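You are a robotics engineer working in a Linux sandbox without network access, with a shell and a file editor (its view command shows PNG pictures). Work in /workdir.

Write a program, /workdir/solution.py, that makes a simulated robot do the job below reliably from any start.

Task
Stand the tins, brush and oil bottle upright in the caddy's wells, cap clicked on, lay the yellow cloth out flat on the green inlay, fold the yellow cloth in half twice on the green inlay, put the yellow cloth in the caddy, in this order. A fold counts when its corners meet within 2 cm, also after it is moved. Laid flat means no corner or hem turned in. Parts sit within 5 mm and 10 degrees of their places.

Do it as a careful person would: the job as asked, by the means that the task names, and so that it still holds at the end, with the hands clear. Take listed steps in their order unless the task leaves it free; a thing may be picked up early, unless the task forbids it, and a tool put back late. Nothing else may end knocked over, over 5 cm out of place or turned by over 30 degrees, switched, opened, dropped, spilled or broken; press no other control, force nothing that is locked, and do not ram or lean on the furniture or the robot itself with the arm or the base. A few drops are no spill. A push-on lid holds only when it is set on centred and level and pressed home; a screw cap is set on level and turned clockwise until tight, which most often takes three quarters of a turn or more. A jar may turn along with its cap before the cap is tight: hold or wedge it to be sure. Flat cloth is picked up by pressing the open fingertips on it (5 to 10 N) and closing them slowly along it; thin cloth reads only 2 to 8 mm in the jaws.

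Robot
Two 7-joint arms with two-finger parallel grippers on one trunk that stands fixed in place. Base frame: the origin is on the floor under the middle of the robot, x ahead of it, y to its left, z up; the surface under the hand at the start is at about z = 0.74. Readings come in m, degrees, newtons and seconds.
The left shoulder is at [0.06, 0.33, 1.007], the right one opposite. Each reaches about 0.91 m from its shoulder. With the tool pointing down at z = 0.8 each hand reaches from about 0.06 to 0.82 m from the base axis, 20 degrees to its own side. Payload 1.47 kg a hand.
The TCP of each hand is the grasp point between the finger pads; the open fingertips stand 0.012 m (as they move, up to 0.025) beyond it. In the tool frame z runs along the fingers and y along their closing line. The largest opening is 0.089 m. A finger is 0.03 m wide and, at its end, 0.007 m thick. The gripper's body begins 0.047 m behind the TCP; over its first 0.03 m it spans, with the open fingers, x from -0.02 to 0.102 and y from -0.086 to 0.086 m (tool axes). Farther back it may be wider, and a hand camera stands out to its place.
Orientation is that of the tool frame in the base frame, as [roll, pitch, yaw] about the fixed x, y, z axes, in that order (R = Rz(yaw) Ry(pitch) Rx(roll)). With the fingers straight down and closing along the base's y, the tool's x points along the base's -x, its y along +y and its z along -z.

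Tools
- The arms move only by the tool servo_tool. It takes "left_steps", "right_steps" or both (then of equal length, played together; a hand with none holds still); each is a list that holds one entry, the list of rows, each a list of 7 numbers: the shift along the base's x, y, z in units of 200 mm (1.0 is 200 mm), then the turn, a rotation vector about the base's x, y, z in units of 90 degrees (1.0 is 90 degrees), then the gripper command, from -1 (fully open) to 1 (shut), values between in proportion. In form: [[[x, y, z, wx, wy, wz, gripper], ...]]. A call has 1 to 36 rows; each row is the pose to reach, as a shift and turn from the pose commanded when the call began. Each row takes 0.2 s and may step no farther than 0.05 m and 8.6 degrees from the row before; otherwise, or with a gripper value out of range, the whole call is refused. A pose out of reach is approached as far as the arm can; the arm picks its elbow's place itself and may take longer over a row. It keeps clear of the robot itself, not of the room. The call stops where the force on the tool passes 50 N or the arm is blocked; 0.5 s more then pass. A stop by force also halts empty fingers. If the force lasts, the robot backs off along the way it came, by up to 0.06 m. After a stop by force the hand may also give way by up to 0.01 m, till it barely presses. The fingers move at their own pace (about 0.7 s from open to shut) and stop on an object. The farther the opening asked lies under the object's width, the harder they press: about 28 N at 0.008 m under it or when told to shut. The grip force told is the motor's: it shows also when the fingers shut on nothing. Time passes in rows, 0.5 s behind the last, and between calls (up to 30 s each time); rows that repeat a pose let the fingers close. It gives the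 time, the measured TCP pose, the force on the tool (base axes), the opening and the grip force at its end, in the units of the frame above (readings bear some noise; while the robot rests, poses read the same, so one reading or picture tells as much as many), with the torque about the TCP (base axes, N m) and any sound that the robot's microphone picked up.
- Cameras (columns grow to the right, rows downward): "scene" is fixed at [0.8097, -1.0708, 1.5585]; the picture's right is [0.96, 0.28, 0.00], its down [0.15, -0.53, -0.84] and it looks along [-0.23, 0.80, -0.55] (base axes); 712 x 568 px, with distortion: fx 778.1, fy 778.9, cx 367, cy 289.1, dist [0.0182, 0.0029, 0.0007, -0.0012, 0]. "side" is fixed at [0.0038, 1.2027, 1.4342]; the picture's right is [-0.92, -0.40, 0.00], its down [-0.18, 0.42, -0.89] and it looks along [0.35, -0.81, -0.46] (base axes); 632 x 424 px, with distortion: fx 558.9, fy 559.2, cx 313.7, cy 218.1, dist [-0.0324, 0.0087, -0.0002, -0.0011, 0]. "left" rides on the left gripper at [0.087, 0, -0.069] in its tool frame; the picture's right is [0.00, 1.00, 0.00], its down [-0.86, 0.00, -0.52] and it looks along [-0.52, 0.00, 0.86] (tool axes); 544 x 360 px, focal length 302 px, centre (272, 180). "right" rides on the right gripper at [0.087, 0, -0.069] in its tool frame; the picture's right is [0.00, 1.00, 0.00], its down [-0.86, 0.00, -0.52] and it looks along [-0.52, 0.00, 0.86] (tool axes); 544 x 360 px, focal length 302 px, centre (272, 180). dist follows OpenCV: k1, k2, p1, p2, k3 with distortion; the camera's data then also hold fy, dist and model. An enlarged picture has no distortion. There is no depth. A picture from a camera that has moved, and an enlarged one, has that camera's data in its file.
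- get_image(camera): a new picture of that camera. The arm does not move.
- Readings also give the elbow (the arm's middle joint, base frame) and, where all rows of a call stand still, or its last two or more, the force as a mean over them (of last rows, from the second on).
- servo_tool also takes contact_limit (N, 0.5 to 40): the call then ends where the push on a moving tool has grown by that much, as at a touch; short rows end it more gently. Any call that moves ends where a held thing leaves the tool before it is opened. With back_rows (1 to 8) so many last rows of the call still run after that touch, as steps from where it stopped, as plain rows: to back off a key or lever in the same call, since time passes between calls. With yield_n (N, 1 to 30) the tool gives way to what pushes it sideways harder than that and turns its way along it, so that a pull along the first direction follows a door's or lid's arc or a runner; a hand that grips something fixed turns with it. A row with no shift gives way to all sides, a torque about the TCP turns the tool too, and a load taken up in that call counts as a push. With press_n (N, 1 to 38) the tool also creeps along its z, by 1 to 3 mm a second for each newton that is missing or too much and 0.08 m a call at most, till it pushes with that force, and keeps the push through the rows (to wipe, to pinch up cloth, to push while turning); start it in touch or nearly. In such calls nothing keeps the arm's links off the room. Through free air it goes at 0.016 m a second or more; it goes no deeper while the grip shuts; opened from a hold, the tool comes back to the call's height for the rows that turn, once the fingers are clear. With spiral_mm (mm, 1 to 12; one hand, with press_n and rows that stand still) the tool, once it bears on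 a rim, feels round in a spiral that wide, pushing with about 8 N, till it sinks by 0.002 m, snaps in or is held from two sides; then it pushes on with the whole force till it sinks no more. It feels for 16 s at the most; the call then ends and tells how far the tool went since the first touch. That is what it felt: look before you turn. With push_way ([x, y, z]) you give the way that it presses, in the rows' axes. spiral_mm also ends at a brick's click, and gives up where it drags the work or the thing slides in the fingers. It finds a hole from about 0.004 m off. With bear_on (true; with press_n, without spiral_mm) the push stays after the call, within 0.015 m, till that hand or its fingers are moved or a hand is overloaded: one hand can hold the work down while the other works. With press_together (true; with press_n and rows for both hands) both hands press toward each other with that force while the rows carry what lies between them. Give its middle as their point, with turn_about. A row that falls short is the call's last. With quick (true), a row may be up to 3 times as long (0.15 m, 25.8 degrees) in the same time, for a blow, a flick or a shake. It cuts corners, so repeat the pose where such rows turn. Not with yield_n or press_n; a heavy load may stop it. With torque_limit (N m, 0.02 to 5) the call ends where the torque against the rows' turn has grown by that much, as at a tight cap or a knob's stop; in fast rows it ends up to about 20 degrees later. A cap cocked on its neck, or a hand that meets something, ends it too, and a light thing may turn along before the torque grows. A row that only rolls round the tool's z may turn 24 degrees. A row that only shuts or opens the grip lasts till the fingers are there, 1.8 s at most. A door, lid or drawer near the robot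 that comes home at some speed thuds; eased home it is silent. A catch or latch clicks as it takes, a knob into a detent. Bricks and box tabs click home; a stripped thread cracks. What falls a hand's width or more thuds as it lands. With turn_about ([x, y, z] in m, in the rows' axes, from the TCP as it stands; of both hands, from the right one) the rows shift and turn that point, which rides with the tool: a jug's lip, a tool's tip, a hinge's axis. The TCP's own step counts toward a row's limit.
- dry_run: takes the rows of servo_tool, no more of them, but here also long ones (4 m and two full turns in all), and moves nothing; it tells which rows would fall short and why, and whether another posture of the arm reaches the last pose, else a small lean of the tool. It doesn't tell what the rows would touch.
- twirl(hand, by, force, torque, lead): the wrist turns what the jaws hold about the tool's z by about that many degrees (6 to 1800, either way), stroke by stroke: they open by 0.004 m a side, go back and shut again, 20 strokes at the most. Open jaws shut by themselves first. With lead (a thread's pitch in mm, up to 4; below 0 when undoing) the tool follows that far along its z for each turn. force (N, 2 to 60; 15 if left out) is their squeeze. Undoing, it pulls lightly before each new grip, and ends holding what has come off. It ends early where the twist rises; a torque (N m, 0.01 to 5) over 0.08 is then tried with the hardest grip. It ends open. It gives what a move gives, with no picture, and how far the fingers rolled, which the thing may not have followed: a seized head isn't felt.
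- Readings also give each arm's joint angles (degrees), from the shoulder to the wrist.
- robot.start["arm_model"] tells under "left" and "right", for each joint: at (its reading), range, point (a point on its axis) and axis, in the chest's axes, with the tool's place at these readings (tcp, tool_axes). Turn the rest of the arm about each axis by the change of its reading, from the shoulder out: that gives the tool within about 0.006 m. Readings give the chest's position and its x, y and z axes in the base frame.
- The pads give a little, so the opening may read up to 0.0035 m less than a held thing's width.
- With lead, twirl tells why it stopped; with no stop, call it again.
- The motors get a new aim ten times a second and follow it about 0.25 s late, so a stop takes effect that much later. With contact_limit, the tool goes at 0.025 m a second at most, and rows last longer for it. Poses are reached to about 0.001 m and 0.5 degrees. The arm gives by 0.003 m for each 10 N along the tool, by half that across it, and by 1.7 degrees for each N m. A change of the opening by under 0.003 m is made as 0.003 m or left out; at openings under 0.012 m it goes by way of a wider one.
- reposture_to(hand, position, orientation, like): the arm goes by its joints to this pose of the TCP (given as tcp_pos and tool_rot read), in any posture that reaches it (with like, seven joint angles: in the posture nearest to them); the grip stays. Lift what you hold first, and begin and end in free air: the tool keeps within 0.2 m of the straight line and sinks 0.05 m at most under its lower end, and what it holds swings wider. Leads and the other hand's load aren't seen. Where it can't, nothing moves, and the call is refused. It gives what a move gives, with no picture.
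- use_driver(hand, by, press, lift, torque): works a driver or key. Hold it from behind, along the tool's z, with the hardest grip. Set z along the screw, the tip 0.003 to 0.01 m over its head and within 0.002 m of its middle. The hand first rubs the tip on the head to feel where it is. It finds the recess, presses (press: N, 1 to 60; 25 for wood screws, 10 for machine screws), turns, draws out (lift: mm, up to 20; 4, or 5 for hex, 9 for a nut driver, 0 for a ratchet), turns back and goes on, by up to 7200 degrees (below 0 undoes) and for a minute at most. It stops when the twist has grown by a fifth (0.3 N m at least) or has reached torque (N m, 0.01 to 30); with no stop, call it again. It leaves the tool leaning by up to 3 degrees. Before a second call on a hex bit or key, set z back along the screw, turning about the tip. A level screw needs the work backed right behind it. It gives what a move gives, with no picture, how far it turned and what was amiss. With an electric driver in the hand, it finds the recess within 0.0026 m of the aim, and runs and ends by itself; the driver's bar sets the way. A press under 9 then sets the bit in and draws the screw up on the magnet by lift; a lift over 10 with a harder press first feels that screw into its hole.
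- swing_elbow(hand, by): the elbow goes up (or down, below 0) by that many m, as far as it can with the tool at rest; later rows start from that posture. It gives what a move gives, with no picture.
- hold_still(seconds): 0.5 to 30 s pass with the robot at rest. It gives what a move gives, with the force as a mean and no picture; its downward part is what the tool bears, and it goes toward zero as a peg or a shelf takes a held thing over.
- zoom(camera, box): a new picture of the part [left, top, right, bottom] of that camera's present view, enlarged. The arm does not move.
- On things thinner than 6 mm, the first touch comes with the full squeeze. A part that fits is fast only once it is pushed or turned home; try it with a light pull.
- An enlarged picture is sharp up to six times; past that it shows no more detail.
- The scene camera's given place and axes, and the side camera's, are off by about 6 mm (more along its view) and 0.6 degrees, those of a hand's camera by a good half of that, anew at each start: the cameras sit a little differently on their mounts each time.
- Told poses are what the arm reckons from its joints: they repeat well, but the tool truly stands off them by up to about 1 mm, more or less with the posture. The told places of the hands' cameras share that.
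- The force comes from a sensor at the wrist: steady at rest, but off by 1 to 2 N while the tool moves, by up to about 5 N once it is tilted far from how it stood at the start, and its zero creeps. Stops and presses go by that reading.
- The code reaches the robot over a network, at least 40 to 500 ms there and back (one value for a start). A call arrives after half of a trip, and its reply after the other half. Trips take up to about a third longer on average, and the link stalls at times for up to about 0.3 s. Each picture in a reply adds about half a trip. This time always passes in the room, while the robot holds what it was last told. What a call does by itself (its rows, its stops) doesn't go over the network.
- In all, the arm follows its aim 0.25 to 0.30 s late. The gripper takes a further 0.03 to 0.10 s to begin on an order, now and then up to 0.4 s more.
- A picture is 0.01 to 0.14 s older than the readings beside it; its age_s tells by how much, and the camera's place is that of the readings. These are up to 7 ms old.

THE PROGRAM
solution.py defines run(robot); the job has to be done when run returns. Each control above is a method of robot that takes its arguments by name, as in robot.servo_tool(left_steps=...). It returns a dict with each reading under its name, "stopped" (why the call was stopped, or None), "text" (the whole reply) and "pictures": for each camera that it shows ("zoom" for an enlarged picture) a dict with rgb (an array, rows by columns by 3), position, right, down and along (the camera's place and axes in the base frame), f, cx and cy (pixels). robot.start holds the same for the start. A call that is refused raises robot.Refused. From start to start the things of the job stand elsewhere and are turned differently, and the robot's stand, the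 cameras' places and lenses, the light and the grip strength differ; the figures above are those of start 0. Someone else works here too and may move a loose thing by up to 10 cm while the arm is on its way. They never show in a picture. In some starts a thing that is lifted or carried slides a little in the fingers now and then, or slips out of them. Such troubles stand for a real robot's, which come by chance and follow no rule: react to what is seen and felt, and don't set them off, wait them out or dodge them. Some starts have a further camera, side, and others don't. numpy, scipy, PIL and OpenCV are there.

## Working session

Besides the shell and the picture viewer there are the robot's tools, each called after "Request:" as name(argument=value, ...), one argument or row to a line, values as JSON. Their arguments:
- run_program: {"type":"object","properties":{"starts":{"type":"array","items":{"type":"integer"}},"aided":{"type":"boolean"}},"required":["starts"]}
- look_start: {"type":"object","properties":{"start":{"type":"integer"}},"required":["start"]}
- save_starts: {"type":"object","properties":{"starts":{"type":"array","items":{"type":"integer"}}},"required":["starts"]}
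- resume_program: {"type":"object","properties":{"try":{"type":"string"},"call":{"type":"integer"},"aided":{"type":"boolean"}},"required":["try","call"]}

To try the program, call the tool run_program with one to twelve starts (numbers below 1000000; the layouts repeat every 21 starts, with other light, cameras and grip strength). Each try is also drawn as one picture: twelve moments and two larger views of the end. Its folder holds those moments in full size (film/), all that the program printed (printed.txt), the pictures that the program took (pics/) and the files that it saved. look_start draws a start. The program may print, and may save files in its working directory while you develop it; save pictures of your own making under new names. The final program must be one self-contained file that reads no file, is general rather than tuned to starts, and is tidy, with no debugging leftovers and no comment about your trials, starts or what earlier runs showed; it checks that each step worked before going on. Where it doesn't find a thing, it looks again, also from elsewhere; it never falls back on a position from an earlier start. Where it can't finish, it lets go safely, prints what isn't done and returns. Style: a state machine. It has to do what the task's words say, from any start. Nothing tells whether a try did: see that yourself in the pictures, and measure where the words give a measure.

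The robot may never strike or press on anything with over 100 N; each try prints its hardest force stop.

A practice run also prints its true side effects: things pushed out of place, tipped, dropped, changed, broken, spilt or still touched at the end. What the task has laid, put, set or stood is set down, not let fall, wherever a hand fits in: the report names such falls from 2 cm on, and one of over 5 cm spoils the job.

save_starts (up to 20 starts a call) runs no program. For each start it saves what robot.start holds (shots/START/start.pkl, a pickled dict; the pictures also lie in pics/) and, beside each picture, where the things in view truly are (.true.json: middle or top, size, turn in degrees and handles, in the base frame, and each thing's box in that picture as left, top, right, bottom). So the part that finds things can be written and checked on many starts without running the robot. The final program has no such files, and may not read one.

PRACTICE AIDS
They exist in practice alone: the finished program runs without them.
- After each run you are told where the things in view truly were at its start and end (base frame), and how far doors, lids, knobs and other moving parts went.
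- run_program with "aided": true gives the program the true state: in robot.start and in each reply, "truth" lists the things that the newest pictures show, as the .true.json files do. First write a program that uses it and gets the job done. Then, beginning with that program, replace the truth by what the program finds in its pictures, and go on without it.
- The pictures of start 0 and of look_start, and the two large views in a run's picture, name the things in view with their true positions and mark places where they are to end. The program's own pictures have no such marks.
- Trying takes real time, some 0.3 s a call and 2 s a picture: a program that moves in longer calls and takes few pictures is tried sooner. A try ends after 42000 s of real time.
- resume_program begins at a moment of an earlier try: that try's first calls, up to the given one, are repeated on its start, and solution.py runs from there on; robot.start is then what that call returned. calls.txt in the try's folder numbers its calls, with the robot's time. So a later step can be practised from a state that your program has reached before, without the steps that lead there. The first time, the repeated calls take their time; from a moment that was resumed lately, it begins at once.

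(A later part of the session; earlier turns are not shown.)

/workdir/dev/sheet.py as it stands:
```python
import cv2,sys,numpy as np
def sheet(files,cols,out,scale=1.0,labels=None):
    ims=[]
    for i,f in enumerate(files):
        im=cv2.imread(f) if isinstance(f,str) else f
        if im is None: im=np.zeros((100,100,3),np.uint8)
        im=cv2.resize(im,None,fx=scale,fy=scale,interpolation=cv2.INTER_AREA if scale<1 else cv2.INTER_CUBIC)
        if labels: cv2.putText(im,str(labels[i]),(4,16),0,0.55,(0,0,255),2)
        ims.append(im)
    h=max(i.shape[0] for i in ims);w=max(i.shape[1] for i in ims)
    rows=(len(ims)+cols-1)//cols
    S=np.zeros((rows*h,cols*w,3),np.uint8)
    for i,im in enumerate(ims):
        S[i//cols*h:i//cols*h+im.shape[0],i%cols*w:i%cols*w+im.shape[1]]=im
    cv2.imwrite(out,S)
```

```bash
cd /workdir && cat src/40_shapes.py src/50_room.py src/60_grips.py
```

```text
# ----------------------------------------------------------------------------
# The tins, the brush, the bottle and its cap: turned shapes with coloured bands
# ----------------------------------------------------------------------------

Hold = collections.namedtuple("Hold", "width top aslant across")
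RESTING = (0.01, 0.01, 0.0002, 0.001, 0.001, 0.25)
LOOSE = (0.01, 0.01, 0.01, 0.2, 0.2, 0.2)


def standing(axis):
    return abs(axis[2]) > 0.7


def frame_about(axis):
    first = unit(np.cross(axis, [0.3, 0.5, 0.7]))
    return np.stack([first, np.cross(axis, first), axis], 1)


def beyond(excess):
    """The signed distance to a box, from how far a point lies beyond each pair of its faces."""
    return np.linalg.norm(np.maximum(excess, 0), axis=-1) + np.minimum(excess.max(-1), 0)


class Shape:
    """A solid of revolution. Its profile runs from the middle of the foot to the middle of the top,
    as (height, radius, colour of the stretch that ends there) in mm. Its place is (centre, axis).
    hold gives its width in the jaws and the heights where they take it: from the top, aslant, across."""

    def __init__(self, name, profile, hold):
        self.name = name
        self.hold = hold
        self.length = max(row[0] for row in profile) / 1000
        self.heights = np.array([0] + [row[0] for row in profile]) / 1000 - self.length / 2
        self.radii = np.array([0] + [row[1] for row in profile]) / 1000
        self.colours = [row[2] for row in profile]
        self.radius = self.radii.max()
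        ends = list(zip(self.heights, self.radii))
        self.lying_height, self.lying_rise = max(((r * t - u * s) / (t - s), (u - r) / (t - s))
                                                 for s, r in ends if s < 0 for t, u in ends if t > 0)

    def lying(self, yaw):
        """The axis when the shape lies on its side with its top toward the yaw."""
        return unit(at(heading(yaw), self.lying_rise))

    def resting_axes(self):
        on_end = [UP] if self.length > 2 * self.hold.width else [UP, -UP]
        return on_end + [self.lying(yaw) for yaw in range(0, 360, 15)]

    def stretches(self):
        """Each stretch of the profile: its ends (height, radius), its outward normal and its colour."""
        ends = np.stack([self.heights, self.radii], 1)
        return [(a, b, across(unit(b - a)), colour) for a, b, colour in zip(ends, ends[1:], self.colours)]

    def skin(self):
        """Points of the surface in the shape's own axes, with their normals, areas and colours."""
        out = ring((0, 0, 0), 1, 14)[0]
        rows = []
        for a, b, n, colour in self.stretches():
            count = int(np.ceil(norm(b - a) / 0.007))
            for s, r in np.linspace(a, b, 2 * count + 1)[1::2]:
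                rows += [(s * UP + r * o, n[0] * UP + n[1] * o, r * norm(b - a) / count, colour) for o in out]
        return [np.array(column) for column in zip(*rows)]

    def likeness(self, view, centres, axis):
        """How well the picture's colours suit the shape at each centre: 1 is all of it and nothing round it."""
        points, normals, areas, colours = self.skin
        frame = frame_about(axis)
        facing = normals @ frame.T @ unit(view.position - centres.mean(0))
        beside = points + 0.004 * normals
        rim = ((np.abs(facing) < 0.3)
               & ((np.linalg.norm(beside[:, :2], axis=1) > self.radius) | (np.abs(beside[:, 2]) > self.length / 2)))
        known = np.isin(colours, list(view.colours))
        score = np.zeros(len(centres))
        for offsets, weights, sign in ((points, areas * np.maximum(facing - 0.2, 0), 1), (beside, areas * rim, -0.8)):
            total = (weights * known).sum() + 0.6 * (weights * ~known).sum() + 1e-12
            for colour in set(colours[known & (weights > 0)]):
                chosen = (colours == colour) & (weights > 0)
                values = view.sample(view.colours[colour], centres[:, None] + offsets[chosen] @ frame.T)
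                score += sign * values @ weights[chosen] / total
        return score

    def half_height(self, axis):
        return self.length / 2 if standing(axis) else self.lying_height

    def distance(self, place, points):
        """From each point to the cylinders that enclose the shape's stretches."""
        along = (points - place[0]) @ place[1]
        off = np.linalg.norm(points - place[0] - along[..., None] * place[1], axis=-1)
        along, off = along[..., None], off[..., None]
        return beyond(np.stack([np.maximum(self.heights[:-1] - along, along - self.heights[1:]),
                                off - np.maximum(self.radii[:-1], self.radii[1:])], -1)).min(-1)

    def rims(self, place):
        """Points round the shape's widest cylinder."""
        points = np.vstack([ring(s * self.length * UP, self.radius, 12)[0] for s in (-0.5, -0.17, 0.17, 0.5)])
        return place[0] + points @ frame_about(place[1]).T

    def edges(self, place, eye):
        """Points and tangents of the outline and of the bands' borders, as seen from the eye."""
        centre, axis = place
        height = (eye - centre) @ axis
        toward = eye - centre - height * axis + 1e-6 * np.cross(axis, [0.3, 0.5, 0.7])
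        off, toward = norm(toward), unit(toward)
        aside = np.cross(axis, toward)
        points, tangents = [], []
        stretches = self.stretches()
        for (_, (s, r), before, colour), (_, _, after, next_colour) in zip(stretches, stretches[1:]):
            a = np.linspace(0, 2 * np.pi, int(r * 2400) + 8, endpoint=False)
            facing = [n[0] * (height - s) + n[1] * (off * np.cos(a) - r) > 0 for n in (before, after)]
            convex = before[0] * after[1] - before[1] * after[0] < 0
            a = a[(convex & (facing[0] != facing[1])) | ((colour != next_colour) & facing[0] & facing[1])]
            out = np.outer(np.cos(a), toward) + np.outer(np.sin(a), aside)
            points.append(centre + s * axis + r * out)
            tangents.append(np.cross(axis, out))
        for (s0, r0), (s1, r1), n, _ in stretches:
            cosine = (n[1] * r0 - n[0] * (height - s0)) / (n[1] * off + 1e-12)
            if abs(cosine) < 0.95 and s1 - s0 > 0.003:
                for sign in (-1, 1):
                    out = cosine * toward + sign * np.sqrt(1 - cosine ** 2) * aside
                    p, t = line(s0 * axis + r0 * out, s1 * axis + r1 * out, int((s1 - s0) * 450) + 3)
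                    points.append(centre + p[1:-1])
                    tangents.append(t[1:-1])
        return np.vstack(points), np.vstack(tangents)

    def fit(self, place, views, spread=RESTING, slide=0.006, frame=np.eye(3), above=0.0):
        """The place that suits the pictures' edges, and how well. spread tells how free the shift along
        and the turn about the frame's axes are; what lies under the height `above` is hidden."""
        centre, axis = place

        def turn(x):
            return turning(frame @ x[3:])

        def edges(x, view):
            middle = centre + frame @ x[:3]
            points, tangents = self.edges((middle, turn(x) @ axis), view.position)
            shown = points[:, 2] >= min(above, points[:, 2].max())
            return (points[shown] - middle) @ turn(x), tangents[shown]

        x, share = fit_edges(views, edges, lambda x, _, p: centre + frame @ x[:3] + p @ turn(x).T, spread, slide)
        return (centre + frame @ x[:3], turn(x) @ axis), share


POLISH = Shape("polish tin", [(0, 24, "grey"), (5, 24, "grey"), (30.4, 24, "cream"), (33.5, 24.2, "grey"),
                              (43, 24.2, "red"), (44, 23.2, "red"), (44, 0, "red")], Hold(0.047, 0.027, 0.032, 0.022))
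WAX = Shape("wax tin", [(0, 19.7, "grey"), (7.4, 19.7, "grey"), (32.5, 19.7, "yellow"), (35.6, 19.9, "grey"),
                        (44, 19.9, "cream"), (45, 18.9, "cream"), (45, 0, "cream")], Hold(0.039, 0.027, 0.032, 0.022))
BRUSH = Shape("brush", [(0, 6, "blue"), (1, 7.1, "blue"), (52.5, 7.1, "blue"), (64.7, 7.2, "steel"),
                        (81.3, 9.4, "tan"), (87, 8.2, "tan"), (87, 0, "tan")], Hold(0.014, 0.05, 0.051, 0.034))
BOTTLE = Shape("oil bottle", [(0, 15.6, "yellow"), (22.2, 15.6, "yellow"), (50.8, 15.6, "cream"),
                              (55.3, 15.6, "yellow"), (62.5, 11.8, "yellow"), (67.9, 6, "yellow"), (72.3, 6, "yellow"),
                              (83.6, 2.1, "yellow"), (83.6, 0, "yellow")], Hold(0.03, 0.031, 0.042, 0.03))
CAP = Shape("bottle cap", [(0, 6.3, "hole"), (0, 9, "black"), (21, 9, "black"), (22, 8, "black"), (22, 0, "black")],
            Hold(0.018, 0.008, 0.014, 0.011))
PARTS = (POLISH, WAX, BRUSH, BOTTLE, CAP)


# ----------------------------------------------------------------------------
# The caddy, and where everything stands
# ----------------------------------------------------------------------------

class Caddy:
    """Its own axes start in the middle of its top: x runs along the wells, y from them across the tray."""

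    HALF = np.array([0.125, 0.1325])
    HEIGHT, DEPTH, WALL = 0.026, 0.021, 0.005
    TRAY_EDGE, WELL_ROW = -0.0625, -0.0975
    WELLS = {POLISH: (-0.089, 0.0255), WAX: (-0.02, 0.021), BOTTLE: (0.042, 0.0169), BRUSH: (0.098, 0.0079)}

    def __init__(self, top, yaw):
        self.top, self.yaw = np.array(top, float), yaw
        self.frame = turning(np.radians(yaw) * UP)

    def point(self, x, y, z=0.0):
        return self.top + self.frame @ [x, y, z]

    def local(self, points):
        return (points - self.top) @ self.frame

    def well(self, shape):
        """The middle of the floor of the shape's well."""
        return self.point(self.WELLS[shape][0], self.WELL_ROW, -self.DEPTH)

    def tray(self, x=0.0, y=0.0):
        return self.point(x, (self.TRAY_EDGE + self.HALF[1] - self.WALL) / 2 + y, -self.DEPTH)

    def over_tray(self, points):
        x, y, _ = np.moveaxis(self.local(points), -1, 0)
        return (np.abs(x) < self.HALF[0] - self.WALL) & (y > self.TRAY_EDGE) & (y < self.HALF[1] - self.WALL)

    def distance(self, points):
        (a, b), w, p = self.HALF, self.WALL, self.local(points)
        boxes = np.array([(-a, -b, 0, a, self.TRAY_EDGE), (-a, -b, 0, w - a, b), (a - w, -b, 0, a, b),
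                          (-a, b - w, 0, a, b), (-a, -b, -self.DEPTH, a, b)])
        p = p[..., None, :]
        excess = np.concatenate([np.maximum(boxes[:, :2] - p[..., :2], p[..., :2] - boxes[:, 3:]),
                                 p[..., 2:] - boxes[:, 2:3]], -1)
        return beyond(excess).min(-1)

    def edges(self, filled=()):
        a, b = self.HALF
        found = [ring((x, self.WELL_ROW, 0), r, 36) for shape, (x, r) in self.WELLS.items() if shape not in filled]
        found += [line((s * a, 0.006 - b, 0), (s * a, b - 0.006, 0), 30) for s in (-1, 1)]
        found += [line((0.01 - a, y, 0), (a - 0.01, y, 0), 30) for y in (-b, self.TRAY_EDGE, b)]
        return np.vstack([f[0] for f in found]), np.vstack([f[1] for f in found])

    def fit(self, views, slide, filled=(), calibrate=False):
        """The caddy that suits the pictures' edges, how well, and (to calibrate) the camera's mounting error."""
        points, tangents = self.edges(filled)

        def carry(x, view, p):
            if calibrate:
                view.correct(x[4:])
            return self.top + x[:3] + p @ (turning(x[3] * UP) @ self.frame).T

        spread = [slide, slide, 0.008, 0.05, 0.003, 0.003, 0.006, 0.006, 0.006, 0.006] if calibrate \
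            else [slide, slide, 0.0002, 4 * slide]
        x, share = fit_edges(views, lambda *_: (points, tangents @ self.frame.T), carry, spread, slide)
        return Caddy(self.top + x[:3], self.yaw + np.degrees(x[3])), share, x[4:]

    @classmethod
    def find(cls, view, table, filled=()):
        """The caddy, if the picture shows most of it."""
        plan = Plan((0.15, -0.85), (1.15, 0.45), 0.003)
        teal = view.sample(view.colours["teal"], plan.points(table + cls.HEIGHT)) > 0.5
        for piece in pieces(opened(closed(teal, 3), 2), 1000)[:2]:
            middle, size, angle = cv2.minAreaRect(outline(piece).astype(np.float32))
            if np.abs(np.sort(size) * plan.cell - 2 * cls.HALF).max() < 0.03:
                top = at(plan.place(middle), table + cls.HEIGHT)
                fits = [cls(top, wrap(angle + 90 * k)).fit([view], 0.012, filled) for k in range(4)]
                caddy, share, _ = max(fits, key=lambda fit: fit[1])
                if share > 0.45:
                    return caddy
        return None


class Room:
    """What is known of the table: its height, the caddy and the places of the parts."""

    def __init__(self):
        self.table = 0.74
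        self.caddy = None
        self.places = {}

    def clearance(self, centres, radii=0.0, without=None):
        """From spheres to the nearest thing, leaving out the part named."""
        distances = [centres[..., 2] - self.table, self.caddy.distance(centres)]
        distances += [shape.distance(place, centres) for shape, place in self.places.items() if shape is not without]
        return float((np.min(distances, axis=0) - radii).min())

    def resting(self, shape, xy, axis):
        """The centres that the shape has when it rests over the points xy."""
        centres = np.concatenate([xy, np.full((len(xy), 1), self.table)], 1)
        caddy = self.caddy
        inside = (np.abs(caddy.local(centres)[:, :2]) < caddy.HALF).all(1)
        sunk = caddy.over_tray(centres)
        for owner, (_, radius) in caddy.WELLS.items():
            if standing(axis) and radius > shape.hold.width / 2:
                sunk |= np.linalg.norm(xy - caddy.well(owner)[:2], axis=1) < radius - shape.radius + 0.005
        centres[:, 2] += inside * caddy.HEIGHT - sunk * caddy.DEPTH + shape.half_height(axis)
        return centres

    def seeds(self, shape, views):
        """Patches of the shape's colours and of about its size: (view, pixel, height along the shape)."""
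        points, _, areas, colours = shape.skin
        keys = sorted(set(colours) & {"red", "cream", "yellow", "blue", "black"})
        for view, colour, least in itertools.product(views, keys, (0.4, 0.9)):
            _, _, stats, middles = cv2.connectedComponentsWithStats((view.colours[colour] > least).astype(np.uint8))
            band = colours == colour
            spots = view.on_level(middles, self.table + 0.02)
            size = stats[:, cv2.CC_STAT_AREA] * (np.linalg.norm(spots - view.position, axis=1) / view.focal[0]) ** 2
            ratio = np.abs(np.log(size / (0.12 * areas[band].sum()) + 1e-9))
            near = (np.abs(spots[:, :2] - [0.62, -0.1]) < [0.42, 0.6]).all(1)
            for k in [k for k in np.argsort(ratio) if ratio[k] < 1.7 and near[k]][:5]:
                yield view, middles[k], np.average(points[band, 2], weights=areas[band])

    def search(self, shape, views):
        """Places where the shape may rest, by the pictures' colours: [(likeness, place)], best first."""
        grid = np.stack(np.meshgrid(*[np.linspace(-1, 1, 7)] * 2), -1).reshape(-1, 2)

        def best_near(xy, axis, span):
            centres = self.resting(shape, xy + span * grid, axis)
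            seeing = [view for view in views if view.sees(centres).mean() > 0.7]
            scores = sum((shape.likeness(view, centres, axis) for view in seeing), np.zeros(len(grid)))
            return scores.max() / (len(seeing) + 0.3 * (len(views) > 1) + 1e-9), (centres[np.argmax(scores)], axis)

        found, tried = [], collections.defaultdict(list)
        for (view, pixel, height), axis in itertools.product(self.seeds(shape, views), shape.resting_axes()):
            spot = view.on_level(pixel, self.table + shape.half_height(axis) + height * axis[2]) - height * axis
            if all(norm(spot - other) > 0.005 for other in tried[tuple(axis)]):
                tried[tuple(axis)].append(spot)
                found.append(best_near(spot[:2], axis, 0.01))
        found = [best_near(centre[:2], axis, 0.003) for _, (centre, axis) in sorted(found, key=lambda f: -f[0])[:16]]
        return sorted(found, key=lambda f: -f[0])


# ----------------------------------------------------------------------------
# Planning how a part is taken, carried and put
# ----------------------------------------------------------------------------

# A grip's style: the height on the part where the fingers end, their angle from its axis, the camera's side,
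# and the width between the jaws. A part held by its ends lies `height` off the middle of the pads.
Style = collections.namedtuple("Style", "height angle flip width by_ends")
Route = collections.namedtuple("Route", "width take way put start goal")


def grip_pose(shape, place, style, side, margin):
    """The right hand's pose that holds the shape; side is the direction from its axis toward the hand."""
    centre, axis = place
    c, s = heading(style.angle)
    z, x = -c * axis - s * side, s * axis - c * side
    past = PAD if s < 0.01 else min(shape.hold.width / 2 - 0.0015, 0.012)
    if style.by_ends:
        x = np.cross(axis, z)
        tip = centre - past * side + style.height * x
    else:
        tip = centre + (style.height - shape.length / 2) * axis - past * side - PAD * np.sign(90 - style.angle) * x
    x = style.flip * x
    return pose_of("right", tip - tip_length(style.width) * z, np.stack([x, np.cross(z, x), z], 1), style.width + margin)


class Planner:
    """Ways to move one part in the room as it is now."""

    def __init__(self, room, shape):
        self.room, self.shape = room, shape
        self.known = {}

    def clearance(self, centres, radii=0.0):
        return self.room.clearance(centres, radii, without=self.shape)

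    def stances(self, place, style, margins):
        """The poses of a style that are in reach and clear of the room, with their costs, cheapest first."""
        key = (*place[0], *place[1], *style, *margins)
        if key in self.known:
        axis, found = place[1], []
        for side in [at(heading(a), 0) for a in range(0, 360, 15)] if standing(axis) else [UP]:
            for rank, margin in enumerate(margins):
                q = grip_pose(self.shape, place, style, unit(side - (side @ axis) * axis), margin)
                cost = strain("right", q) + strain("right", moved(q, 0.05 * UP))
                if norm(q[4:6]) > 75 or cost == np.inf:
                    break
                centres, radii = hand_spheres(q)
                near = self.clearance(centres + np.array([0.006, 0.02, 0.04])[:, None, None] * UP, radii)
                if near > 0.003 and self.clearance(centres, radii) > 0.0005:
                    found.append((cost + 0.5 * rank + 200 * max(0, 0.007 - near), q))
                    if near > 0.007:
                        break
        self.known[key] = sorted(found, key=lambda f: f[0])[:8]

    def grips(self, start, goal):
        """Pairs of poses that take the part at the start and put it at the goal, with costs, cheapest first."""
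        hold, length, found = self.shape.hold, self.shape.length, []
        holds = [(hold.top, 0), (hold.across, 90), (length - hold.top, 180)]
        if self.room.caddy.over_tray(start[0]):
            holds += [(hold.aslant, a) for a in (33, 38, 43, 48)] + [(length - hold.aslant, 135)]
        styles = [Style(height, angle, flip, hold.width, False) for height, angle in holds for flip in (1, -1)]
        if length < 0.05 and not standing(start[1]) and not standing(goal[1]):
            styles += [Style(off, 90, flip, length, True) for off in (0, -0.007, 0.007) for flip in (1, -1)]
        for style in styles:
            takes = self.stances(start, style, (0.022, 0.013, 0.008))
            puts = self.stances(goal, style, (0.012,)) if takes else []
            awkward = style.by_ends * (1 + 100 * abs(style.height))
            found += [(a + b + awkward + norm(take[3:6] - put[3:6]) / 200 + abs(take[3]) / 400, style.width, take, put)
                      for (a, take), (b, put) in itertools.product(takes, puts)]
        return sorted(found, key=lambda f: f[0])

    def way(self, start, take, put, mouth):
        """The lowest clear way from above the pose `take` to above `put`, where the part's foot is over `mouth`."""
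        held = (self.shape.rims(start) - take[:3]) @ axes(take)

        def lifted(q, foot):
            return moved(q, UP * max(0.01, foot - (q[:3] + held @ axes(q).T)[:, 2].min()))

        def clear(a, b):
            count = int(max(norm(a[:3] - b[:3]) / 0.008, norm(a[3:6] - b[3:6]) / 6)) + 2
            return all(self.clearance(q[:3] + held @ axes(q).T) > 0.0065 and self.clearance(*hand_spheres(q)) > 0.0065
                       for q in np.linspace(a, b, count))

        aside = at(across(unit(put[:2] - take[:2])), 0)
        for extra in (0, 0.012, 0.025, 0.045, 0.07, 0.09):
            level = self.room.caddy.top[2] + 0.009 + extra
            first, last = lifted(take, level), lifted(put, max(level, mouth + 0.009))
            if not (clear(first, first) and clear(last, last)):
                continue
            if clear(first, last):
                return [first, last]
            for off, share in itertools.product((0, 0.05, -0.05, 0.1, -0.1), (0.7, 0.4, 1.0, 0.0)):
                via = moved(first + share * (last - first), off * aside, z=last[2] if share > 0.5 else None)
                if in_reach("right", via) and clear(first, via) and clear(via, last):
                    return [first, via, via, last]
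        return None

    def stopovers(self, start, goal):
        """Places in the tray that the part can be brought to, first those from which it goes on best."""
        shape, found = self.shape, []
        ways = [shape.lying(yaw) for yaw in range(0, 360, 30)] + [UP] * (shape.hold.width > 0.02)
        for x, axis in itertools.product((-0.06, 0.0, 0.06), ways):
            place = (self.room.caddy.tray(x) + shape.half_height(axis) * UP, axis)
            there = self.clearance(shape.rims(place) + 0.02 * UP) > 0.012 and self.grips(start, place)
            if there:
                onward = self.grips(place, goal)
                found.append((there[0][0] + (2 * onward[0][0] if onward else 50) + abs(x), place))
        return [place for _, place in sorted(found, key=lambda f: f[0])]
```

```bash
cd /workdir && cat src/65_stower.py dev/e6.py dev/debug.py dev/mk.sh dev/env.py
```

```text
# ----------------------------------------------------------------------------
# Finding, taking and putting the parts with the right hand
# ----------------------------------------------------------------------------

class Stower:
    LOOKOUTS = (((0.55, -0.27), 90), ((0.47, -0.2), 0), ((0.42, -0.33), -90),
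                ((0.5, 0.0), 60), ((0.72, -0.3), 0), ((0.7, 0.0), 20))

    def __init__(self, arms, eyes, room):
        self.arms, self.eyes, self.room = arms, eyes, room
        self.stowed = []
        self.width = 0.0

    # Moving and looking

    def travel(self, goal):
        """Takes the empty hand to a pose, over the top of everything on the table."""
        def raised(q):
            return moved(q, UP * max(0, self.room.table + 0.11 - lowest(q)))

        start = self.arms.pose("right")
        first, last = raised(start), raised(goal)
        count = int(np.ceil(max(norm(last[:3] - first[:3]) / 0.13, norm(last[3:6] - first[3:6]) / 40, 1)))
        way = [first, first] if first[2] > start[2] + 0.005 else []
        way += [raised(q) for q in np.linspace(first, last, count + 1)[1:]]
        self.arms.go({"right": way + ([last, goal] if last[2] > goal[2] else [])})

    def view_of(self, target, distance, slant=0.0, faces=range(-135, 136, 15)):
        """Goes to the handiest pose that looks at the target and takes a picture; None if there is none."""
        now = self.arms.pose("right")
        options = [viewing(target, distance, wrap(face), slant) for face in faces]
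        options = [(strain("right", q) + abs(q[3] - now[3]) / 400 + abs(q[3]) / 300, q) for q in options]
        for cost, q in sorted(options, key=lambda o: o[0])[:2]:
            if cost < np.inf:
                q[2] += max(0, self.room.table + 0.105 - lowest(q))
                try:
                    self.travel(q)
                except Trouble:
                    continue
                return self.eyes.look("right")
        return None

    def lookout(self, k):
        xy, face = self.LOOKOUTS[k % len(self.LOOKOUTS)]
        return self.view_of(at(xy, self.room.table), 0.48, 0, (face, face / 2))

    def close_up(self, view, shape, place):
        return self.eyes.zoom("right", view, place[0] + (shape.rims(place) - place[0]) * (1 + 0.012 / shape.length * 2))

    # The caddy and the camera

    def find_caddy(self):
        for k in range(len(self.LOOKOUTS)):
            view = self.lookout(k)
            caddy = view and Caddy.find(view, self.room.table, self.stowed)
            if caddy:
                self.room.caddy = caddy
                self.note_stowed()
                return view
        raise Trouble("the caddy was not found")

    def calibrate(self, first):
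        """Learns the table's colour, its height and the camera's mounting error from views of the caddy."""
        caddy = self.room.caddy
        around = np.array([caddy.point(x, y, -caddy.HEIGHT) for x in (-0.2, -0.17, -0.145, 0.145, 0.17, 0.2)
                           for y in np.linspace(-0.12, 0.12, 13)])
        self.eyes.grey["right"] = np.median(first.sample(first.rgb, around[first.sees(around)]), axis=0)
        views = [self.view_of(caddy.point(0, -0.07), 0.27, slant, faces)
                 for slant, faces in ((31, (130, 110)), (0, (0,)), (31, (-130, -110)))]
        caddy, share, correction = caddy.fit([first] + [v for v in views if v], 0.014, self.stowed, calibrate=True)
        if share < 0.6 or sum(v is not None for v in views) < 2:
            raise Trouble("the views of the caddy do not agree")
        self.eyes.correction["right"] = correction
        self.room.caddy, self.room.table = caddy, caddy.top[2] - caddy.HEIGHT

    def follow_caddy(self, view):
        """Brings the caddy's place up to date from a picture; False if it is not where it was."""
        caddy, share, _ = self.room.caddy.fit([view], 0.004, self.stowed)
        log('   caddy', np.round((caddy.top - self.room.caddy.top) * 1000, 1), round(caddy.yaw - self.room.caddy.yaw, 2), round(share, 2))
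        if share > 0.45:
            self.room.caddy = caddy
        return share > 0.45

    def note_stowed(self):
        for shape in self.stowed:
            self.room.places[shape] = self.goal(shape)

    def goal(self, shape):
        if shape is CAP:
            centre, _ = self.room.places[BOTTLE]
            return centre + UP * (CAP_SEAT - BOTTLE.length / 2 + CAP.length / 2), UP
        return self.room.caddy.well(shape) + UP * shape.length / 2, UP

    # The parts

    def survey(self, wanted):
        """Looks over the table from more and more places until the wanted parts are made out."""
        views, loose = [], [shape for shape in PARTS if shape not in self.stowed]
        for k in range(len(self.LOOKOUTS)):
            view = self.lookout(k)
            if view is None:
                continue
            views = views[-1:] + [view]
            self.room.caddy = (k == 0 and self.stowed and self.moved_caddy(view)) or self.room.caddy
            if len(views) < 2:
                continue
            for shape in list(loose):
                found = [f for f in self.room.search(shape, views) if not self.is_taken(shape, f[1])]
                log('   survey', k, shape.name, [(round(f[0], 2), np.round(f[1][0], 3).tolist()) for f in found[:1]])
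                if found and found[0][0] > 0.5:
                    self.room.places[shape] = found[0][1]
                    loose.remove(shape)
                else:
                    self.room.places.pop(shape, None)
            if not set(wanted) & set(loose):
                return
        raise Trouble("not found: " + ", ".join(shape.name for shape in loose if shape in wanted))

    def moved_caddy(self, view):
        caddy = Caddy.find(view, self.room.table, self.stowed)
        return caddy if caddy and norm(caddy.top - self.room.caddy.top) > 0.004 else None

    def is_taken(self, shape, place):
        """Whether a supposed place lies in another part, or is just the dark of an empty well."""
        wells = [self.room.caddy.well(owner) for owner in Caddy.WELLS] if shape is CAP else []
        return (any(other.distance(p, place[0]) < 0 for other, p in self.room.places.items() if other is not shape)
                or any(norm((well - place[0])[:2]) < 0.012 for well in wells))

    def locate(self, shape):
        """Measures a part's place from close above; False if it is not about where it was last seen."""
        guess = self.room.places[shape][0]
        for _ in range(2):
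            view = self.view_of(guess, 0.23)
            found = [f for f in self.room.search(shape, [view]) if not self.is_taken(shape, f[1])] if view else []
            if not found or found[0][0] < 0.4:
                return False
            best, (centre, _) = max(found, key=lambda f: f[0] - 0.5 * norm(f[1][0] - guess))
            if norm((centre - guess)[:2]) < 0.035:
                break
            guess = centre
        found = [f for f in found if f[0] > best - 0.35 and norm(f[1][0] - centre) < 0.045]
        close = self.eyes.zoom("right", view, centre + (shape.length / 2 + 0.018) * np.vstack([np.eye(3), -np.eye(3)]))
        fits = [(*shape.fit(place, [close]), likeness) for likeness, place in found]
        place, share, _ = max(fits, key=lambda f: f[1] + 0.4 * f[2])
        log('   locate', shape.name, np.round(place[0], 4), np.round(place[1], 2), round(share, 2), round(_, 2)); logtruth(shape, place)
        if share < 0.5:
            return False
        self.room.places[shape] = self.open_end_down(place, close) if shape is CAP else place
        return self.others_in_place(view, shape)

    def others_in_place(self, view, shape):
        """Whether the loose parts that the picture shows are still where they were."""
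        for other, (centre, axis) in self.room.places.items():
            tall = other.half_height(axis) > 0.012
            if other is not shape and other not in self.stowed and tall and view.sees(other.rims((centre, axis))).all():
                likeness = other.likeness(view, centre[None], axis)[0]
                log('   other', other.name, round(likeness, 2))
                if likeness < 0.15:
                    return False
        return True

    def open_end_down(self, place, top_view):
        """The cap's place with its axis from the open end to the closed one, found by looking into its ends."""
        centre, axis = place

        def hollowness(view, end):
            (middle, way), share = CAP.fit((centre, -end), [view], RESTING, 0.003)
            face, light = middle - way * CAP.length / 2, view.rgb.astype(np.float32).mean(-1) + 2
            inner, rim = (np.median(view.sample(light, face + ring((0, 0, 0), r, 24)[0] @ frame_about(way).T))
                          for r in (0.004, 0.0077))
            log('   hollow', np.round(end, 2), round(inner / rim, 2), round(share, 2))
            return (0.8 - inner / rim) * (share > 0.4)

        if standing(axis):
            return centre, -UP if hollowness(top_view, UP) > 0 else UP
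        evidence = CAP.fit(place, [top_view])[1] - CAP.fit((centre, -axis), [top_view])[1]
        log('   chamfer', round(evidence, 2))
        evidence *= 0.5
        for sign in (1, -1):
            end = -sign * axis
            view = self.view_of(centre, 0.25, 55, azimuth(end) + np.array([0, 20, -20]))
            if view:
                evidence += sign * hollowness(self.close_up(view, CAP, place), end)
        return centre, axis if evidence > 0 else -axis

    def route(self, shape):
        """How the part gets to its goal, or first into the tray, lying or standing so that it can go on."""
        room, start, goal = self.room, self.room.places[shape], self.goal(shape)
        planner = Planner(room, shape)

        def ways_to(place, mouth):
            for _, width, take, put in planner.grips(start, place)[:6]:
                way = planner.way(start, moved(take, opening=width), moved(put, opening=width), mouth)
                if way and self.arms.can_follow("right", [way[0], take] + way + [put]):
                    return Route(width, take, way, put, start, place)
            return None

        mouth = room.places[BOTTLE][0][2] + BOTTLE.length / 2 if shape is CAP else room.caddy.top[2]
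        route = ways_to(goal, mouth)
        if route is None:
            for place in planner.stopovers(start, goal)[:6]:
                route = route or ways_to(place, room.caddy.top[2])
        if route is None:
            raise Trouble(f"no way was found to carry the {shape.name}")
        log('   route', shape.name, 'take', np.round(route.take, 3).tolist(), 'put', np.round(route.put, 3).tolist(), 'way z', [round(float(q[2]), 3) for q in route.way], np.round(route.goal[1], 2))
        return route

    def holds(self):
        return -0.005 < self.arms.width("right") - self.width < 0.004 and self.arms.read("right", "finger_force") > 4

    def pick(self, shape, route):
        """Takes the part after a last look at it; returns its place in the tool's axes."""
        arms = self.arms
        top = shape.rims(route.start)[:, 2].max()
        self.travel(moved(route.take, UP * (top + 0.016 - lowest(route.take))))
        close = self.close_up(self.eyes.look("right"), shape, route.start)
        place, share = shape.fit(route.start, [close], above=self.hidden_below(route.start))
        off = at((place[0] - route.start[0])[:2], 0)
        log('   hover', np.round(off * 1000, 1), round(np.degrees(np.arccos(min(1, place[1] @ route.start[1]))), 1), round(share, 2))
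        if share < 0.4 or place[1] @ route.start[1] < 0.99:
            raise Trouble(f"the {shape.name} has moved")
        off *= 0.5 if norm(off) < 0.0025 else 1
        take = moved(route.take, off)
        arms.move({"right": [moved(arms.pose("right"), off), take]}, step=0.005, contact_limit=5)
        if arms.pose("right")[2] > take[2] + 0.003:
            raise Trouble(f"the fingers met something at the {shape.name}")
        self.width = route.width
        squeeze = route.width - (0.005 if shape is BOTTLE else 0.008)
        arms.move({"right": [moved(take, opening=squeeze)] * 2})
        if not self.holds():
            raise Trouble(f"the jaws missed the {shape.name}")
        del self.room.places[shape]
        frame = arms.frame("right")
        return (route.start[0] + off - arms.read("right", "tcp_pos")) @ frame, route.start[1] @ frame

    def hidden_below(self, place):
        caddy = self.room.caddy
        in_block = (np.abs(caddy.local(place[0])[:2]) < caddy.HALF).all() and not caddy.over_tray(place[0])
        return caddy.top[2] if in_block else 0.0

    def carry(self, shape, way):
        squeeze = self.arms.opening["right"]
        way = [moved(q, opening=squeeze) for q in way]
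        self.arms.go({"right": way[:1] * 2 + way[1:]}, step=0.025, turn=6)
        if not self.holds():
            raise Trouble(f"the {shape.name} has slipped out")

    def held_place(self, held):
        frame = self.arms.frame("right")
        return self.arms.read("right", "tcp_pos") + frame @ held[0], frame @ held[1]

    def regard_held(self, shape, held, view):
        """The part's place in the tool's axes as the picture shows it now."""
        frame, place = self.arms.frame("right"), self.held_place(held)
        close = self.close_up(view, shape, place)
        seen, share = shape.fit(place, [close], (0.004, 0.0002, 0.006, 0.002, 0.12, 0.002), 0.008, frame)
        shift, tilt = seen[0] - place[0], np.degrees(np.arccos(min(1, seen[1] @ place[1])))
        log('   held', np.round(shift @ frame * 1000, 1), round(tilt, 1), round(share, 2)); logtruth(shape, place); logtruth(shape, seen)
        if share < 0.5 or (norm(shift) < 0.002 and tilt < 3):
            return held
        return (seen[0] - self.arms.read("right", "tcp_pos")) @ frame, seen[1] @ frame

    def pose_for(self, held, goal):
        """The pose near the present one that has the held part at the goal."""
        now, (_, axis) = self.arms.pose("right"), self.held_place(held)
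        frame = turning(np.cross(axis, goal[1])) @ self.arms.frame("right")
        face, lean = face_and_lean(frame, now[3])
        return pose(goal[0] - frame @ held[0], face, lean, now[6])

    def lower(self, put):
        """Goes down to a pose until the part bears; returns how far above the pose it came to rest."""
        arms = self.arms
        over = moved(put, z=arms.pose("right")[2])
        arms.move({"right": [over]}, step=0.005)
        arms.move({"right": [moved(put, -0.0015 * UP)]}, step=0.004, contact_limit=4)
        return arms.pose("right")[2] - put[2]

    def put(self, shape, held, goal, snug):
        """Lowers the held part onto the goal; into a snug seat it feels its way if it lands on the rim."""
        put = self.pose_for(held, goal)
        short = self.lower(put)
        log('   put short', round(short * 1000, 1))
        for width in (4, 7):
            if snug and short > 0.006 and self.holds():
                self.arms.move({"right": [self.arms.pose("right")] * 2}, press_n=8, push_way=[0, 0, -1], spiral_mm=width)
                if self.arms.pose("right")[2] - put[2] < short - 0.0015:
                    self.lower(moved(self.arms.pose("right"), z=put[2]))
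                short = self.arms.pose("right")[2] - put[2]
                log('   spiral short', round(short * 1000, 1))
        return short

    def let_go(self):
        arms = self.arms
        here = moved(arms.pose("right"), opening=self.width + 0.012)
        arms.move({"right": [here, here]})
        arms.go({"right": [moved(here, 0.012 * UP), moved(here, UP * max(0.02, self.room.table + 0.11 - lowest(here)))]},
                step=0.02)


CAP_SEAT = 0.069

NAMES={POLISH:'polish tin',WAX:'wax tin',BOTTLE:'oil bottle',CAP:'black bottle cap',BRUSH:'dusting brush'}
def logtruth(shape,place):
    t=TRUTH.get(NAMES[shape])
    if t: log('      vs truth',np.round((place[0]-t['centre'])*1000,1),'truth',t['centre'],t['yaw'],t['tilt'])
def run(robot):
    A=Arms(robot); E=Eyes(A); R=Room(); S=Stower(A,E,R); truth0(robot)
    A.go({'left':[pose([0.36,0.38,1.08],0)],'right':[viewing([0.5,-0.27,0.74],0.48,90)]})
    S.calibrate(S.find_caddy()); log('CAL',R.caddy.top,R.caddy.yaw,E.correction,E.grey)
    S.survey([POLISH,WAX,BOTTLE])
    for shape in PARTS:
        for attempt in range(4):
            log('=====',shape.name)
            try:
                if shape not in R.places: S.survey([shape])
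                if not S.locate(shape):
                    S.survey([shape]); continue
                route=S.route(shape)
                held=S.pick(shape,route)
                S.carry(shape,route.way)
                v=E.look('right'); S.follow_caddy(v); held=S.regard_held(shape,held,v)
                final=not R.caddy.over_tray(route.goal[0])
                goal=S.goal(shape) if final else route.goal
                short=S.put(shape,held,goal,final and shape is not CAP)
                if shape is CAP and final:
                    E.look('right'); logtruth(CAP,goal)
                S.let_go(); R.places[shape]=goal
                if final:
                    S.stowed.append(shape)
                    v=S.view_of(goal[0],0.24,35); z=S.close_up(v,shape,goal)
                    pl,sh=shape.fit(goal,[z],(0.003,0.003,0.0002,0.05,0.05,0.05),above=R.caddy.top[2]); log('   CHECK',np.round((pl[0]-goal[0])*1000,1),np.round(pl[1],3),sh); logtruth(shape,pl)
                    if shape is BOTTLE: R.places[shape]=pl
                    break
            except Trouble as e:
                log('TROUBLE',e); print('trouble',e)
                A.shift('right',opening=0.07); A.shift('right',(0,0,0.08))
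    c=R.places[BOTTLE][0]; q=reaching('right',pose([c[0],c[1],R.table+0.005+0.095+0.025+0.012],0,0,0)); q[:2]-=axes(q)[:2,2]*0.025
    S.travel(q); A.move({'right':[moved(q,-0.03*UP)]},step=0.003,contact_limit=3)
    E.look('right'); logtruth(CAP,(c,UP))
    for F in (10,20,36):
        A.move({'right':[A.pose('right')]*8},press_n=F,push_way=[0,0,-1]); log(A.readings['text'][-300:])
    A.shift('right',(0,0,0.05)); E.look('right'); logtruth(CAP,(c,UP))
    print(int(_time.time()-_T0))

# ---- development only
import time as _time, pickle as _pickle
_LOG=open('log.txt','w')
def log(*a):
    print(*a,file=_LOG); _LOG.flush()
_call0=Arms.call
_N=[0]; _T0=_time.time(); TRUTH={}
def _call(self,name,**k):
    t=_time.time()
    try: r=_call0(self,name,**k)
    except Trouble as e:
        log('REFUSED',e); raise
    _N[0]+=1
    s=f'#{_N[0]} {name} t={r.get("time_s")} real{_time.time()-t:.0f}'
    if name=='servo_tool':
        s+=' '+str({a:b for a,b in k.items() if 'steps' not in a} or '')
        for h in HANDS:
            if h+'_steps' in k:
                s+=f' n{len(k[h+"_steps"][0])} {h[0].upper()}{np.round(self.pose(h)[:3],4).tolist()}{np.round(self.pose(h)[3:6]).astype(int).tolist()} F{r[h+"_wrist_force"]} w{r[h+"_width"]} g{r[h+"_finger_force"]}'
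        extra=[l for l in r['text'].split('\n') if not l.startswith(('time_s','left_','right_','chest','left joints','right joints'))]
        if extra: s+=' | '+' '.join(extra)[:200]
    elif name=='dry_run': s+=' '+r['text'][:400]
    else: s+=' '+str(k)
    if r.get('truth'):
        for x in r['truth']:
            TRUTH[x['name']+('T' if 'top' in x else '')]=x
    log(s)
    return r
Arms.call=_call
for _x in []: pass
def truth0(robot):
    for x in robot.start.get('truth',[]): TRUTH[x['name']+('T' if 'top' in x else '')]=x
def logcloth(tag=''):
    if 'yellow cloth' not in TRUTH: return None
    t=TRUTH['yellow cloth']; c=np.array(t['own_corners'])
    log('   CLOTH',tag,t['own_corners'],t['lies_open'],t['top_z'],'sides',np.round(np.linalg.norm(c-np.roll(c,-1,0),axis=1),3))
    return c
#!/bin/bash
cd /workdir; cat src/*.py dev/debug.py "$@" > solution.py; python3 -c "import ast;ast.parse(open('solution.py').read())"
import sys,glob,pickle,numpy as np,cv2,os
sys.path.insert(0,'/workdir/dev')
from sheet import sheet
from truth import truth
for _f in sorted(glob.glob('/workdir/src/*.py')):
    exec(compile(open(_f).read(),_f,'exec'),globals())
np.set_printoptions(precision=4,suppress=True,linewidth=170)
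def mk(d):
    v=View.__new__(View); v.__dict__.update(d); return v
def startview(i,cam):
    d=pickle.load(open(f'/workdir/shots/{i}/start.pkl','rb'))
    tool=None
    if cam in HANDS:
        R=Rotation.from_euler('xyz',d[cam+'_tool_rot'],degrees=True).as_matrix(); f,l=face_and_lean(R,180)
        tool=pose(d[cam+'_tcp_pos'],f,l,0.089)
    return View(d['pictures'][cam],tool)
def bgr(v): return np.ascontiguousarray(v.rgb[...,::-1])
```

```bash
cd /workdir && cat dev/cloth1.py dev/e4.py dev/tops.py; ls runs; ls runs/009_start14
```

```text
TZ=0.74
def pinching(point, face, lean, opening, lift=0.0):
    q = pose((0, 0, 0), face, lean, opening)
    heel = -0.0147 * np.clip(lean / 8, -1, 1)
    q[:3] = at(point, TZ + lift) - axes(q) @ [heel, 0, tip_length(opening)]
    return q

class C1:
    def __init__(s,robot):
        s.A=Arms(robot); s.E=Eyes(s.A); truth0(robot); s.k=0
        if 'green inlayT' not in TRUTH: s.E.look('scene')
        s.x0,s.y0=np.array(TRUTH['green inlayT']['top'][:2])-[0.28,0.355]
        s.yc=s.y0+0.19
        x0,y0=s.x0,s.y0
        # obstacles: t-shirt and caddy as spheres
        P=[(x0+0.186+dx,y0+0.51+dy,0.76,0.045) for dx in (-0.06,0,0.06) for dy in (-0.04,0.02,0.07)]
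        P+=[(x0+0.115+dx,y0-0.02,0.756,0.011) for dx in np.arange(0,0.251,0.0125)]
        P=np.array(P); s.obst=(P[:,:3],P[:,3])
    def look(s,tag=''):
        A=s.A
        L=viewing([s.x0+0.15,s.yc,TZ],0.48); R=pose([0.42,s.y0-0.12,1.0],0,0)
        A.go({'left':[moved(A.pose('left'),z=max(0.9,A.pose('left')[2])),L],'right':[moved(A.pose('right'),z=max(0.9,A.pose('right')[2])),R]})
        v=s.E.look('left'); c=logcloth(tag)
        plan=Plan((s.x0-0.08,s.y0-0.12),(s.x0+0.5,s.y0+0.5),0.001)
        im,ok=plan.lay(v,TZ+0.002); r,g,b,i=shares(im)
        m=ndimage.binary_fill_holes(pieces(opened((r-b>0.25)&(r>g)&ok,2))[0])
        o=plan.place(outline(m))
        z=s.E.zoom('left',v,np.array([at(o.min(0)-0.015,TZ),at(o.max(0)+0.015,TZ)]))
        _pickle.dump((v.__dict__,z.__dict__,TRUTH['yellow cloth'],(s.x0,s.y0)),open(f'top{s.k:02d}.pkl','wb')); s.k+=1
        return plan,m,o,c
    def options(s,h,point,way,w,turn=(0,15,-15,30,-30,45,-45,60,-60,90)):
        out=[]
        for d in turn:
            for flip in (90,-90):
                face=outward(h,point); face=face+wrap(way+d+flip-face)
                for lean in (0,10,-10,15,-15,20,25,30,35,40,45,50):
                    q=pinching(point,face,lean,w)
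                    if not (in_reach(h,q) and in_reach(h,moved(q,(0,0,0.1)))) or abs(face-outward(h,q))>135: continue
                    if gap_between(hand_spheres(q),s.obst)<0.003: continue
                    out.append((abs(d)/30+abs(lean)/25+abs(face-outward(h,q))/300,q,arm_spheres(h,q)))
        return sorted(out,key=lambda o:o[0])[:40]
    def plan(s,G,w=0.03,**k):
        best=None
        for a,b in (G,G[::-1]):
            line=wrap(azimuth(a[0]-b[0])-90)
            if abs(line)>115: continue
            for cl,ql,sl in s.options('left',*a,w,**k):
                for cr,qr,sr in s.options('right',*b,w,**k):
                    c=cl+cr+abs(line)/60
                    if best and c>=best[0]: break
                    gap=gap_between(sl,sr)
                    if gap<0.012: continue
                    c+=max(0,0.05-gap)*20
                    if not best or c<best[0]: best=(c,{'left':ql,'right':qr})
        return best
    def pinch(s,Q,press=7):
        A=s.A
        A.go({h:[moved(q,(0,0,0.13)),moved(q,(0,0,0.03)),moved(q,(0,0,0.008))] for h,q in Q.items()})
        A.move({h:[moved(A.pose(h),(0,0,0.0002*k),opening=q[6]*(1-k/4)) for k in (0,1,2,3,4,4)] for h,q in Q.items()},press_n=press,push_way=[0,0,-1])
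    def lift_lay(s):
        A=s.A
        Q={h:A.pose(h) for h in HANDS}
        line=Q['left'][:2]-Q['right'][:2]; turn=-wrap(azimuth(line)-90); d=min(norm(line),0.40)
        def form(x,z,d):
            return {h:reaching(h,pose([x,s.yc+SIDE[h]*d/2,z],np.clip(Q[h][3]+turn,-125,125),0,0)) for h in HANDS}
        d=max(d-0.03,0.2)
        F=form(s.x0+0.2,1.08,d)
        A.go({h:[moved(Q[h],(0,0,0.10)),F[h]] for h in HANDS})
        log('widths',A.width('left'),A.width('right'))
        A.move({h:[moved(A.pose(h),(0,SIDE[h]*(0.48-d)/2,0))] for h in HANDS},contact_limit=3,step=0.02)
        tips={h:A.pose(h)[:3]+A.frame(h)[:,2]*0.02 for h in HANDS}
        d=norm(tips['left']-tips['right']); log('TAUT',d,A.force('left'),A.force('right'))
        s.E.look('scene'); logcloth('taut'); log(tips)
        d-=0.008
        hang=0.385 if d<0.31 else 0.31
        def tipform(x,z,d):
            F=form(x,z,d)
            for h in HANDS:
                for _ in range(2):
                    tip=np.array([x,s.yc+SIDE[h]*d/2,z]); F[h][:3]=tip-axes(F[h])[:,2]*0.024; F[h]=reaching(h,F[h])
            return F
        xe=s.x0+0.025
        W=[tipform(xe+hang+0.03,TZ+hang+0.02,d)]*3+[tipform(xe+hang-0.04,TZ+hang-0.03,d)]+[tipform(xe+(hang-0.04)*a,TZ+0.008+(hang-0.04)*a,d) for a in (0.75,0.5,0.25,0.08)]+[tipform(xe,TZ+0.006,d)]
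        A.go({h:[w[h] for w in W] for h in HANDS},step=0.04)
        s.E.look('scene'); logcloth('down')
        s.release()
    def release(s,hands=HANDS):
        A=s.A
        A.move({h:[moved(A.pose(h),(0,0,0.001),opening=0.015),moved(A.pose(h),(0,0,0.002),opening=0.03),moved(A.pose(h),(0,0,0.003),opening=0.03),moved(A.pose(h),(0,0,0.01),opening=0.03),moved(A.pose(h),(0,0,0.05),opening=0.03)] for h in hands})
    def flatten(s,rounds=5):
        for it in range(rounds+1):
            plan,m,o,c=s.look(f'round{it}')
            sides=np.linalg.norm(c-np.roll(c,-1,0),axis=1); area=m.sum()*1e-6
            log('AREA',area)
            short=[k for k in range(4) if k%2==0]
            if TRUTH['yellow cloth']['lies_open']>0.97 and abs((c[0]-c[1])[1])>0.2 and min(sides[0],sides[2])>0.265 and min(sides[1],sides[3])>0.365: return True
            if it==rounds: return False
            mid=plan.place(np.argwhere(m).mean(0))
            def inward(p):
                idx=np.argwhere(m); xy=plan.place(idx); near=xy[np.linalg.norm(xy-p,axis=1)<0.03]
                return unit(near.mean(0)-p)
            hull=o[cv2.convexHull((o*1000).astype(np.float32),returnPoints=False)[:,0]]
            cand=[]
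            for k in range(4):
                dist=np.linalg.norm(o-c[k,:2],axis=1); p=o[np.argmin(dist)]
                frac=(np.linalg.norm(plan.place(np.argwhere(m))-p,axis=1)<0.025).sum()*1e-6/(np.pi*0.025**2)
                if dist.min()<0.01 and frac<0.36: cand.append((k,p))
            log('visible',[k for k,p in cand])
            cand+=[(None,p) for p in hull[::2]]
            pairs=[]
            for (i,p),(j,q) in itertools.combinations(cand,2):
                sc=norm(p-q)*4+(i is not None)+(j is not None)
                if i is not None and j is not None: sc+=1+(2 if {i,j} in ({0,1},{2,3}) else 1 if (i-j)%2 else 0)-(p[0]+q[0])
                if norm(p-q)>0.13: pairs.append((sc,i,j,p,q))
            pairs.sort(key=lambda x:-x[0])
            for sc,i,j,p,q in pairs[:15]:
                G=[(x+inward(x)*(0.012 if k is not None else 0.012),azimuth(inward(x))) for k,x in ((i,p),(j,q))]
                best=s.plan(G)
                if best: break
            log('PICK',i,j,p,q,best)
            s.pinch(best[1]); s.lift_lay()
def run(robot):
    s=C1(robot); A=s.A
    A.go({'left':[pose([0.42,0.25,1.05],0)],'right':[pose([0.42,-0.25,1.05],0)]})
    # brush out of the way
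    b=TRUTH['dusting brush']; q=pinching(b['centre'][:2],b['yaw'],0,0.035,0.003)
    A.go({'right':[moved(q,(0,0,0.12)),q]}); A.move({'right':[moved(q,opening=0)]*3})
    q2=pinching([s.x0+0.22,s.y0-0.14],0,0,0,0.011)
    A.go({'right':[moved(q,(0,0,0.1),opening=0),moved(q2,(0,0,0.1)),q2,moved(q2,opening=0.035),moved(q2,(0,0,0.15),opening=0.035)]})
    try: print('flat',s.flatten(4),s.k)
    except Trouble as e: print(e)
    print(int(_time.time()-_T0))
import sys,glob,pickle,numpy as np,cv2
sys.path.insert(0,'/workdir/dev')
from sheet import sheet
ns={}
exec(open('/workdir/src/10_motion.py').read()+open('/workdir/src/20_camera.py').read(),ns)
View,Plan=ns['View'],ns['Plan']
def mk(d):
    v=View.__new__(View); v.__dict__.update(d); return v
def load(f):
    v,z,t,o=pickle.load(open(f,'rb')); return mk(v),mk(z),t,o
def bev(f,cell=0.0016):
    v,z,t,(x0,y0)=load(f)
    plan=Plan((x0-0.06,y0-0.1),(x0+0.46,y0+0.5),cell)
    im,ok=plan.lay(v,0.742); im=cv2.cvtColor(im,cv2.COLOR_RGB2BGR)
    if t:
        for k,c in enumerate(t['own_corners']):
            p=plan.index(v.on_level(v.project(c),0.742))
            cv2.circle(im,(int(p[1]),int(p[0])),3,(255,0,255),1)
    return np.ascontiguousarray(im[::-1,::-1])
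if __name__=='__main__':
    F=[];L=[]
    for d in sorted(glob.glob(f'/workdir/runs/{sys.argv[1]}*')):
        for f in sorted(glob.glob(d+'/top*.pkl')):
            F.append(bev(f,float(sys.argv[3]) if len(sys.argv)>3 else 0.002)); L.append(d.split('start')[-1]+':'+f[-6:-4])
    sheet(F,int(sys.argv[2]) if len(sys.argv)>2 else 6,'/workdir/dev/a.png',1,L)
003_start17
004_start0
005_start0
005_start4
005_start9
006_start0
007_start0
007_start1
007_start15
007_start3
007_start7
007_start9
008_start10
008_start14
008_start17
008_start2
008_start6
009_start0
009_start10
009_start14
009_start5
calls.txt
film
film.png
log.txt
pics
printed.txt
solution.py
```

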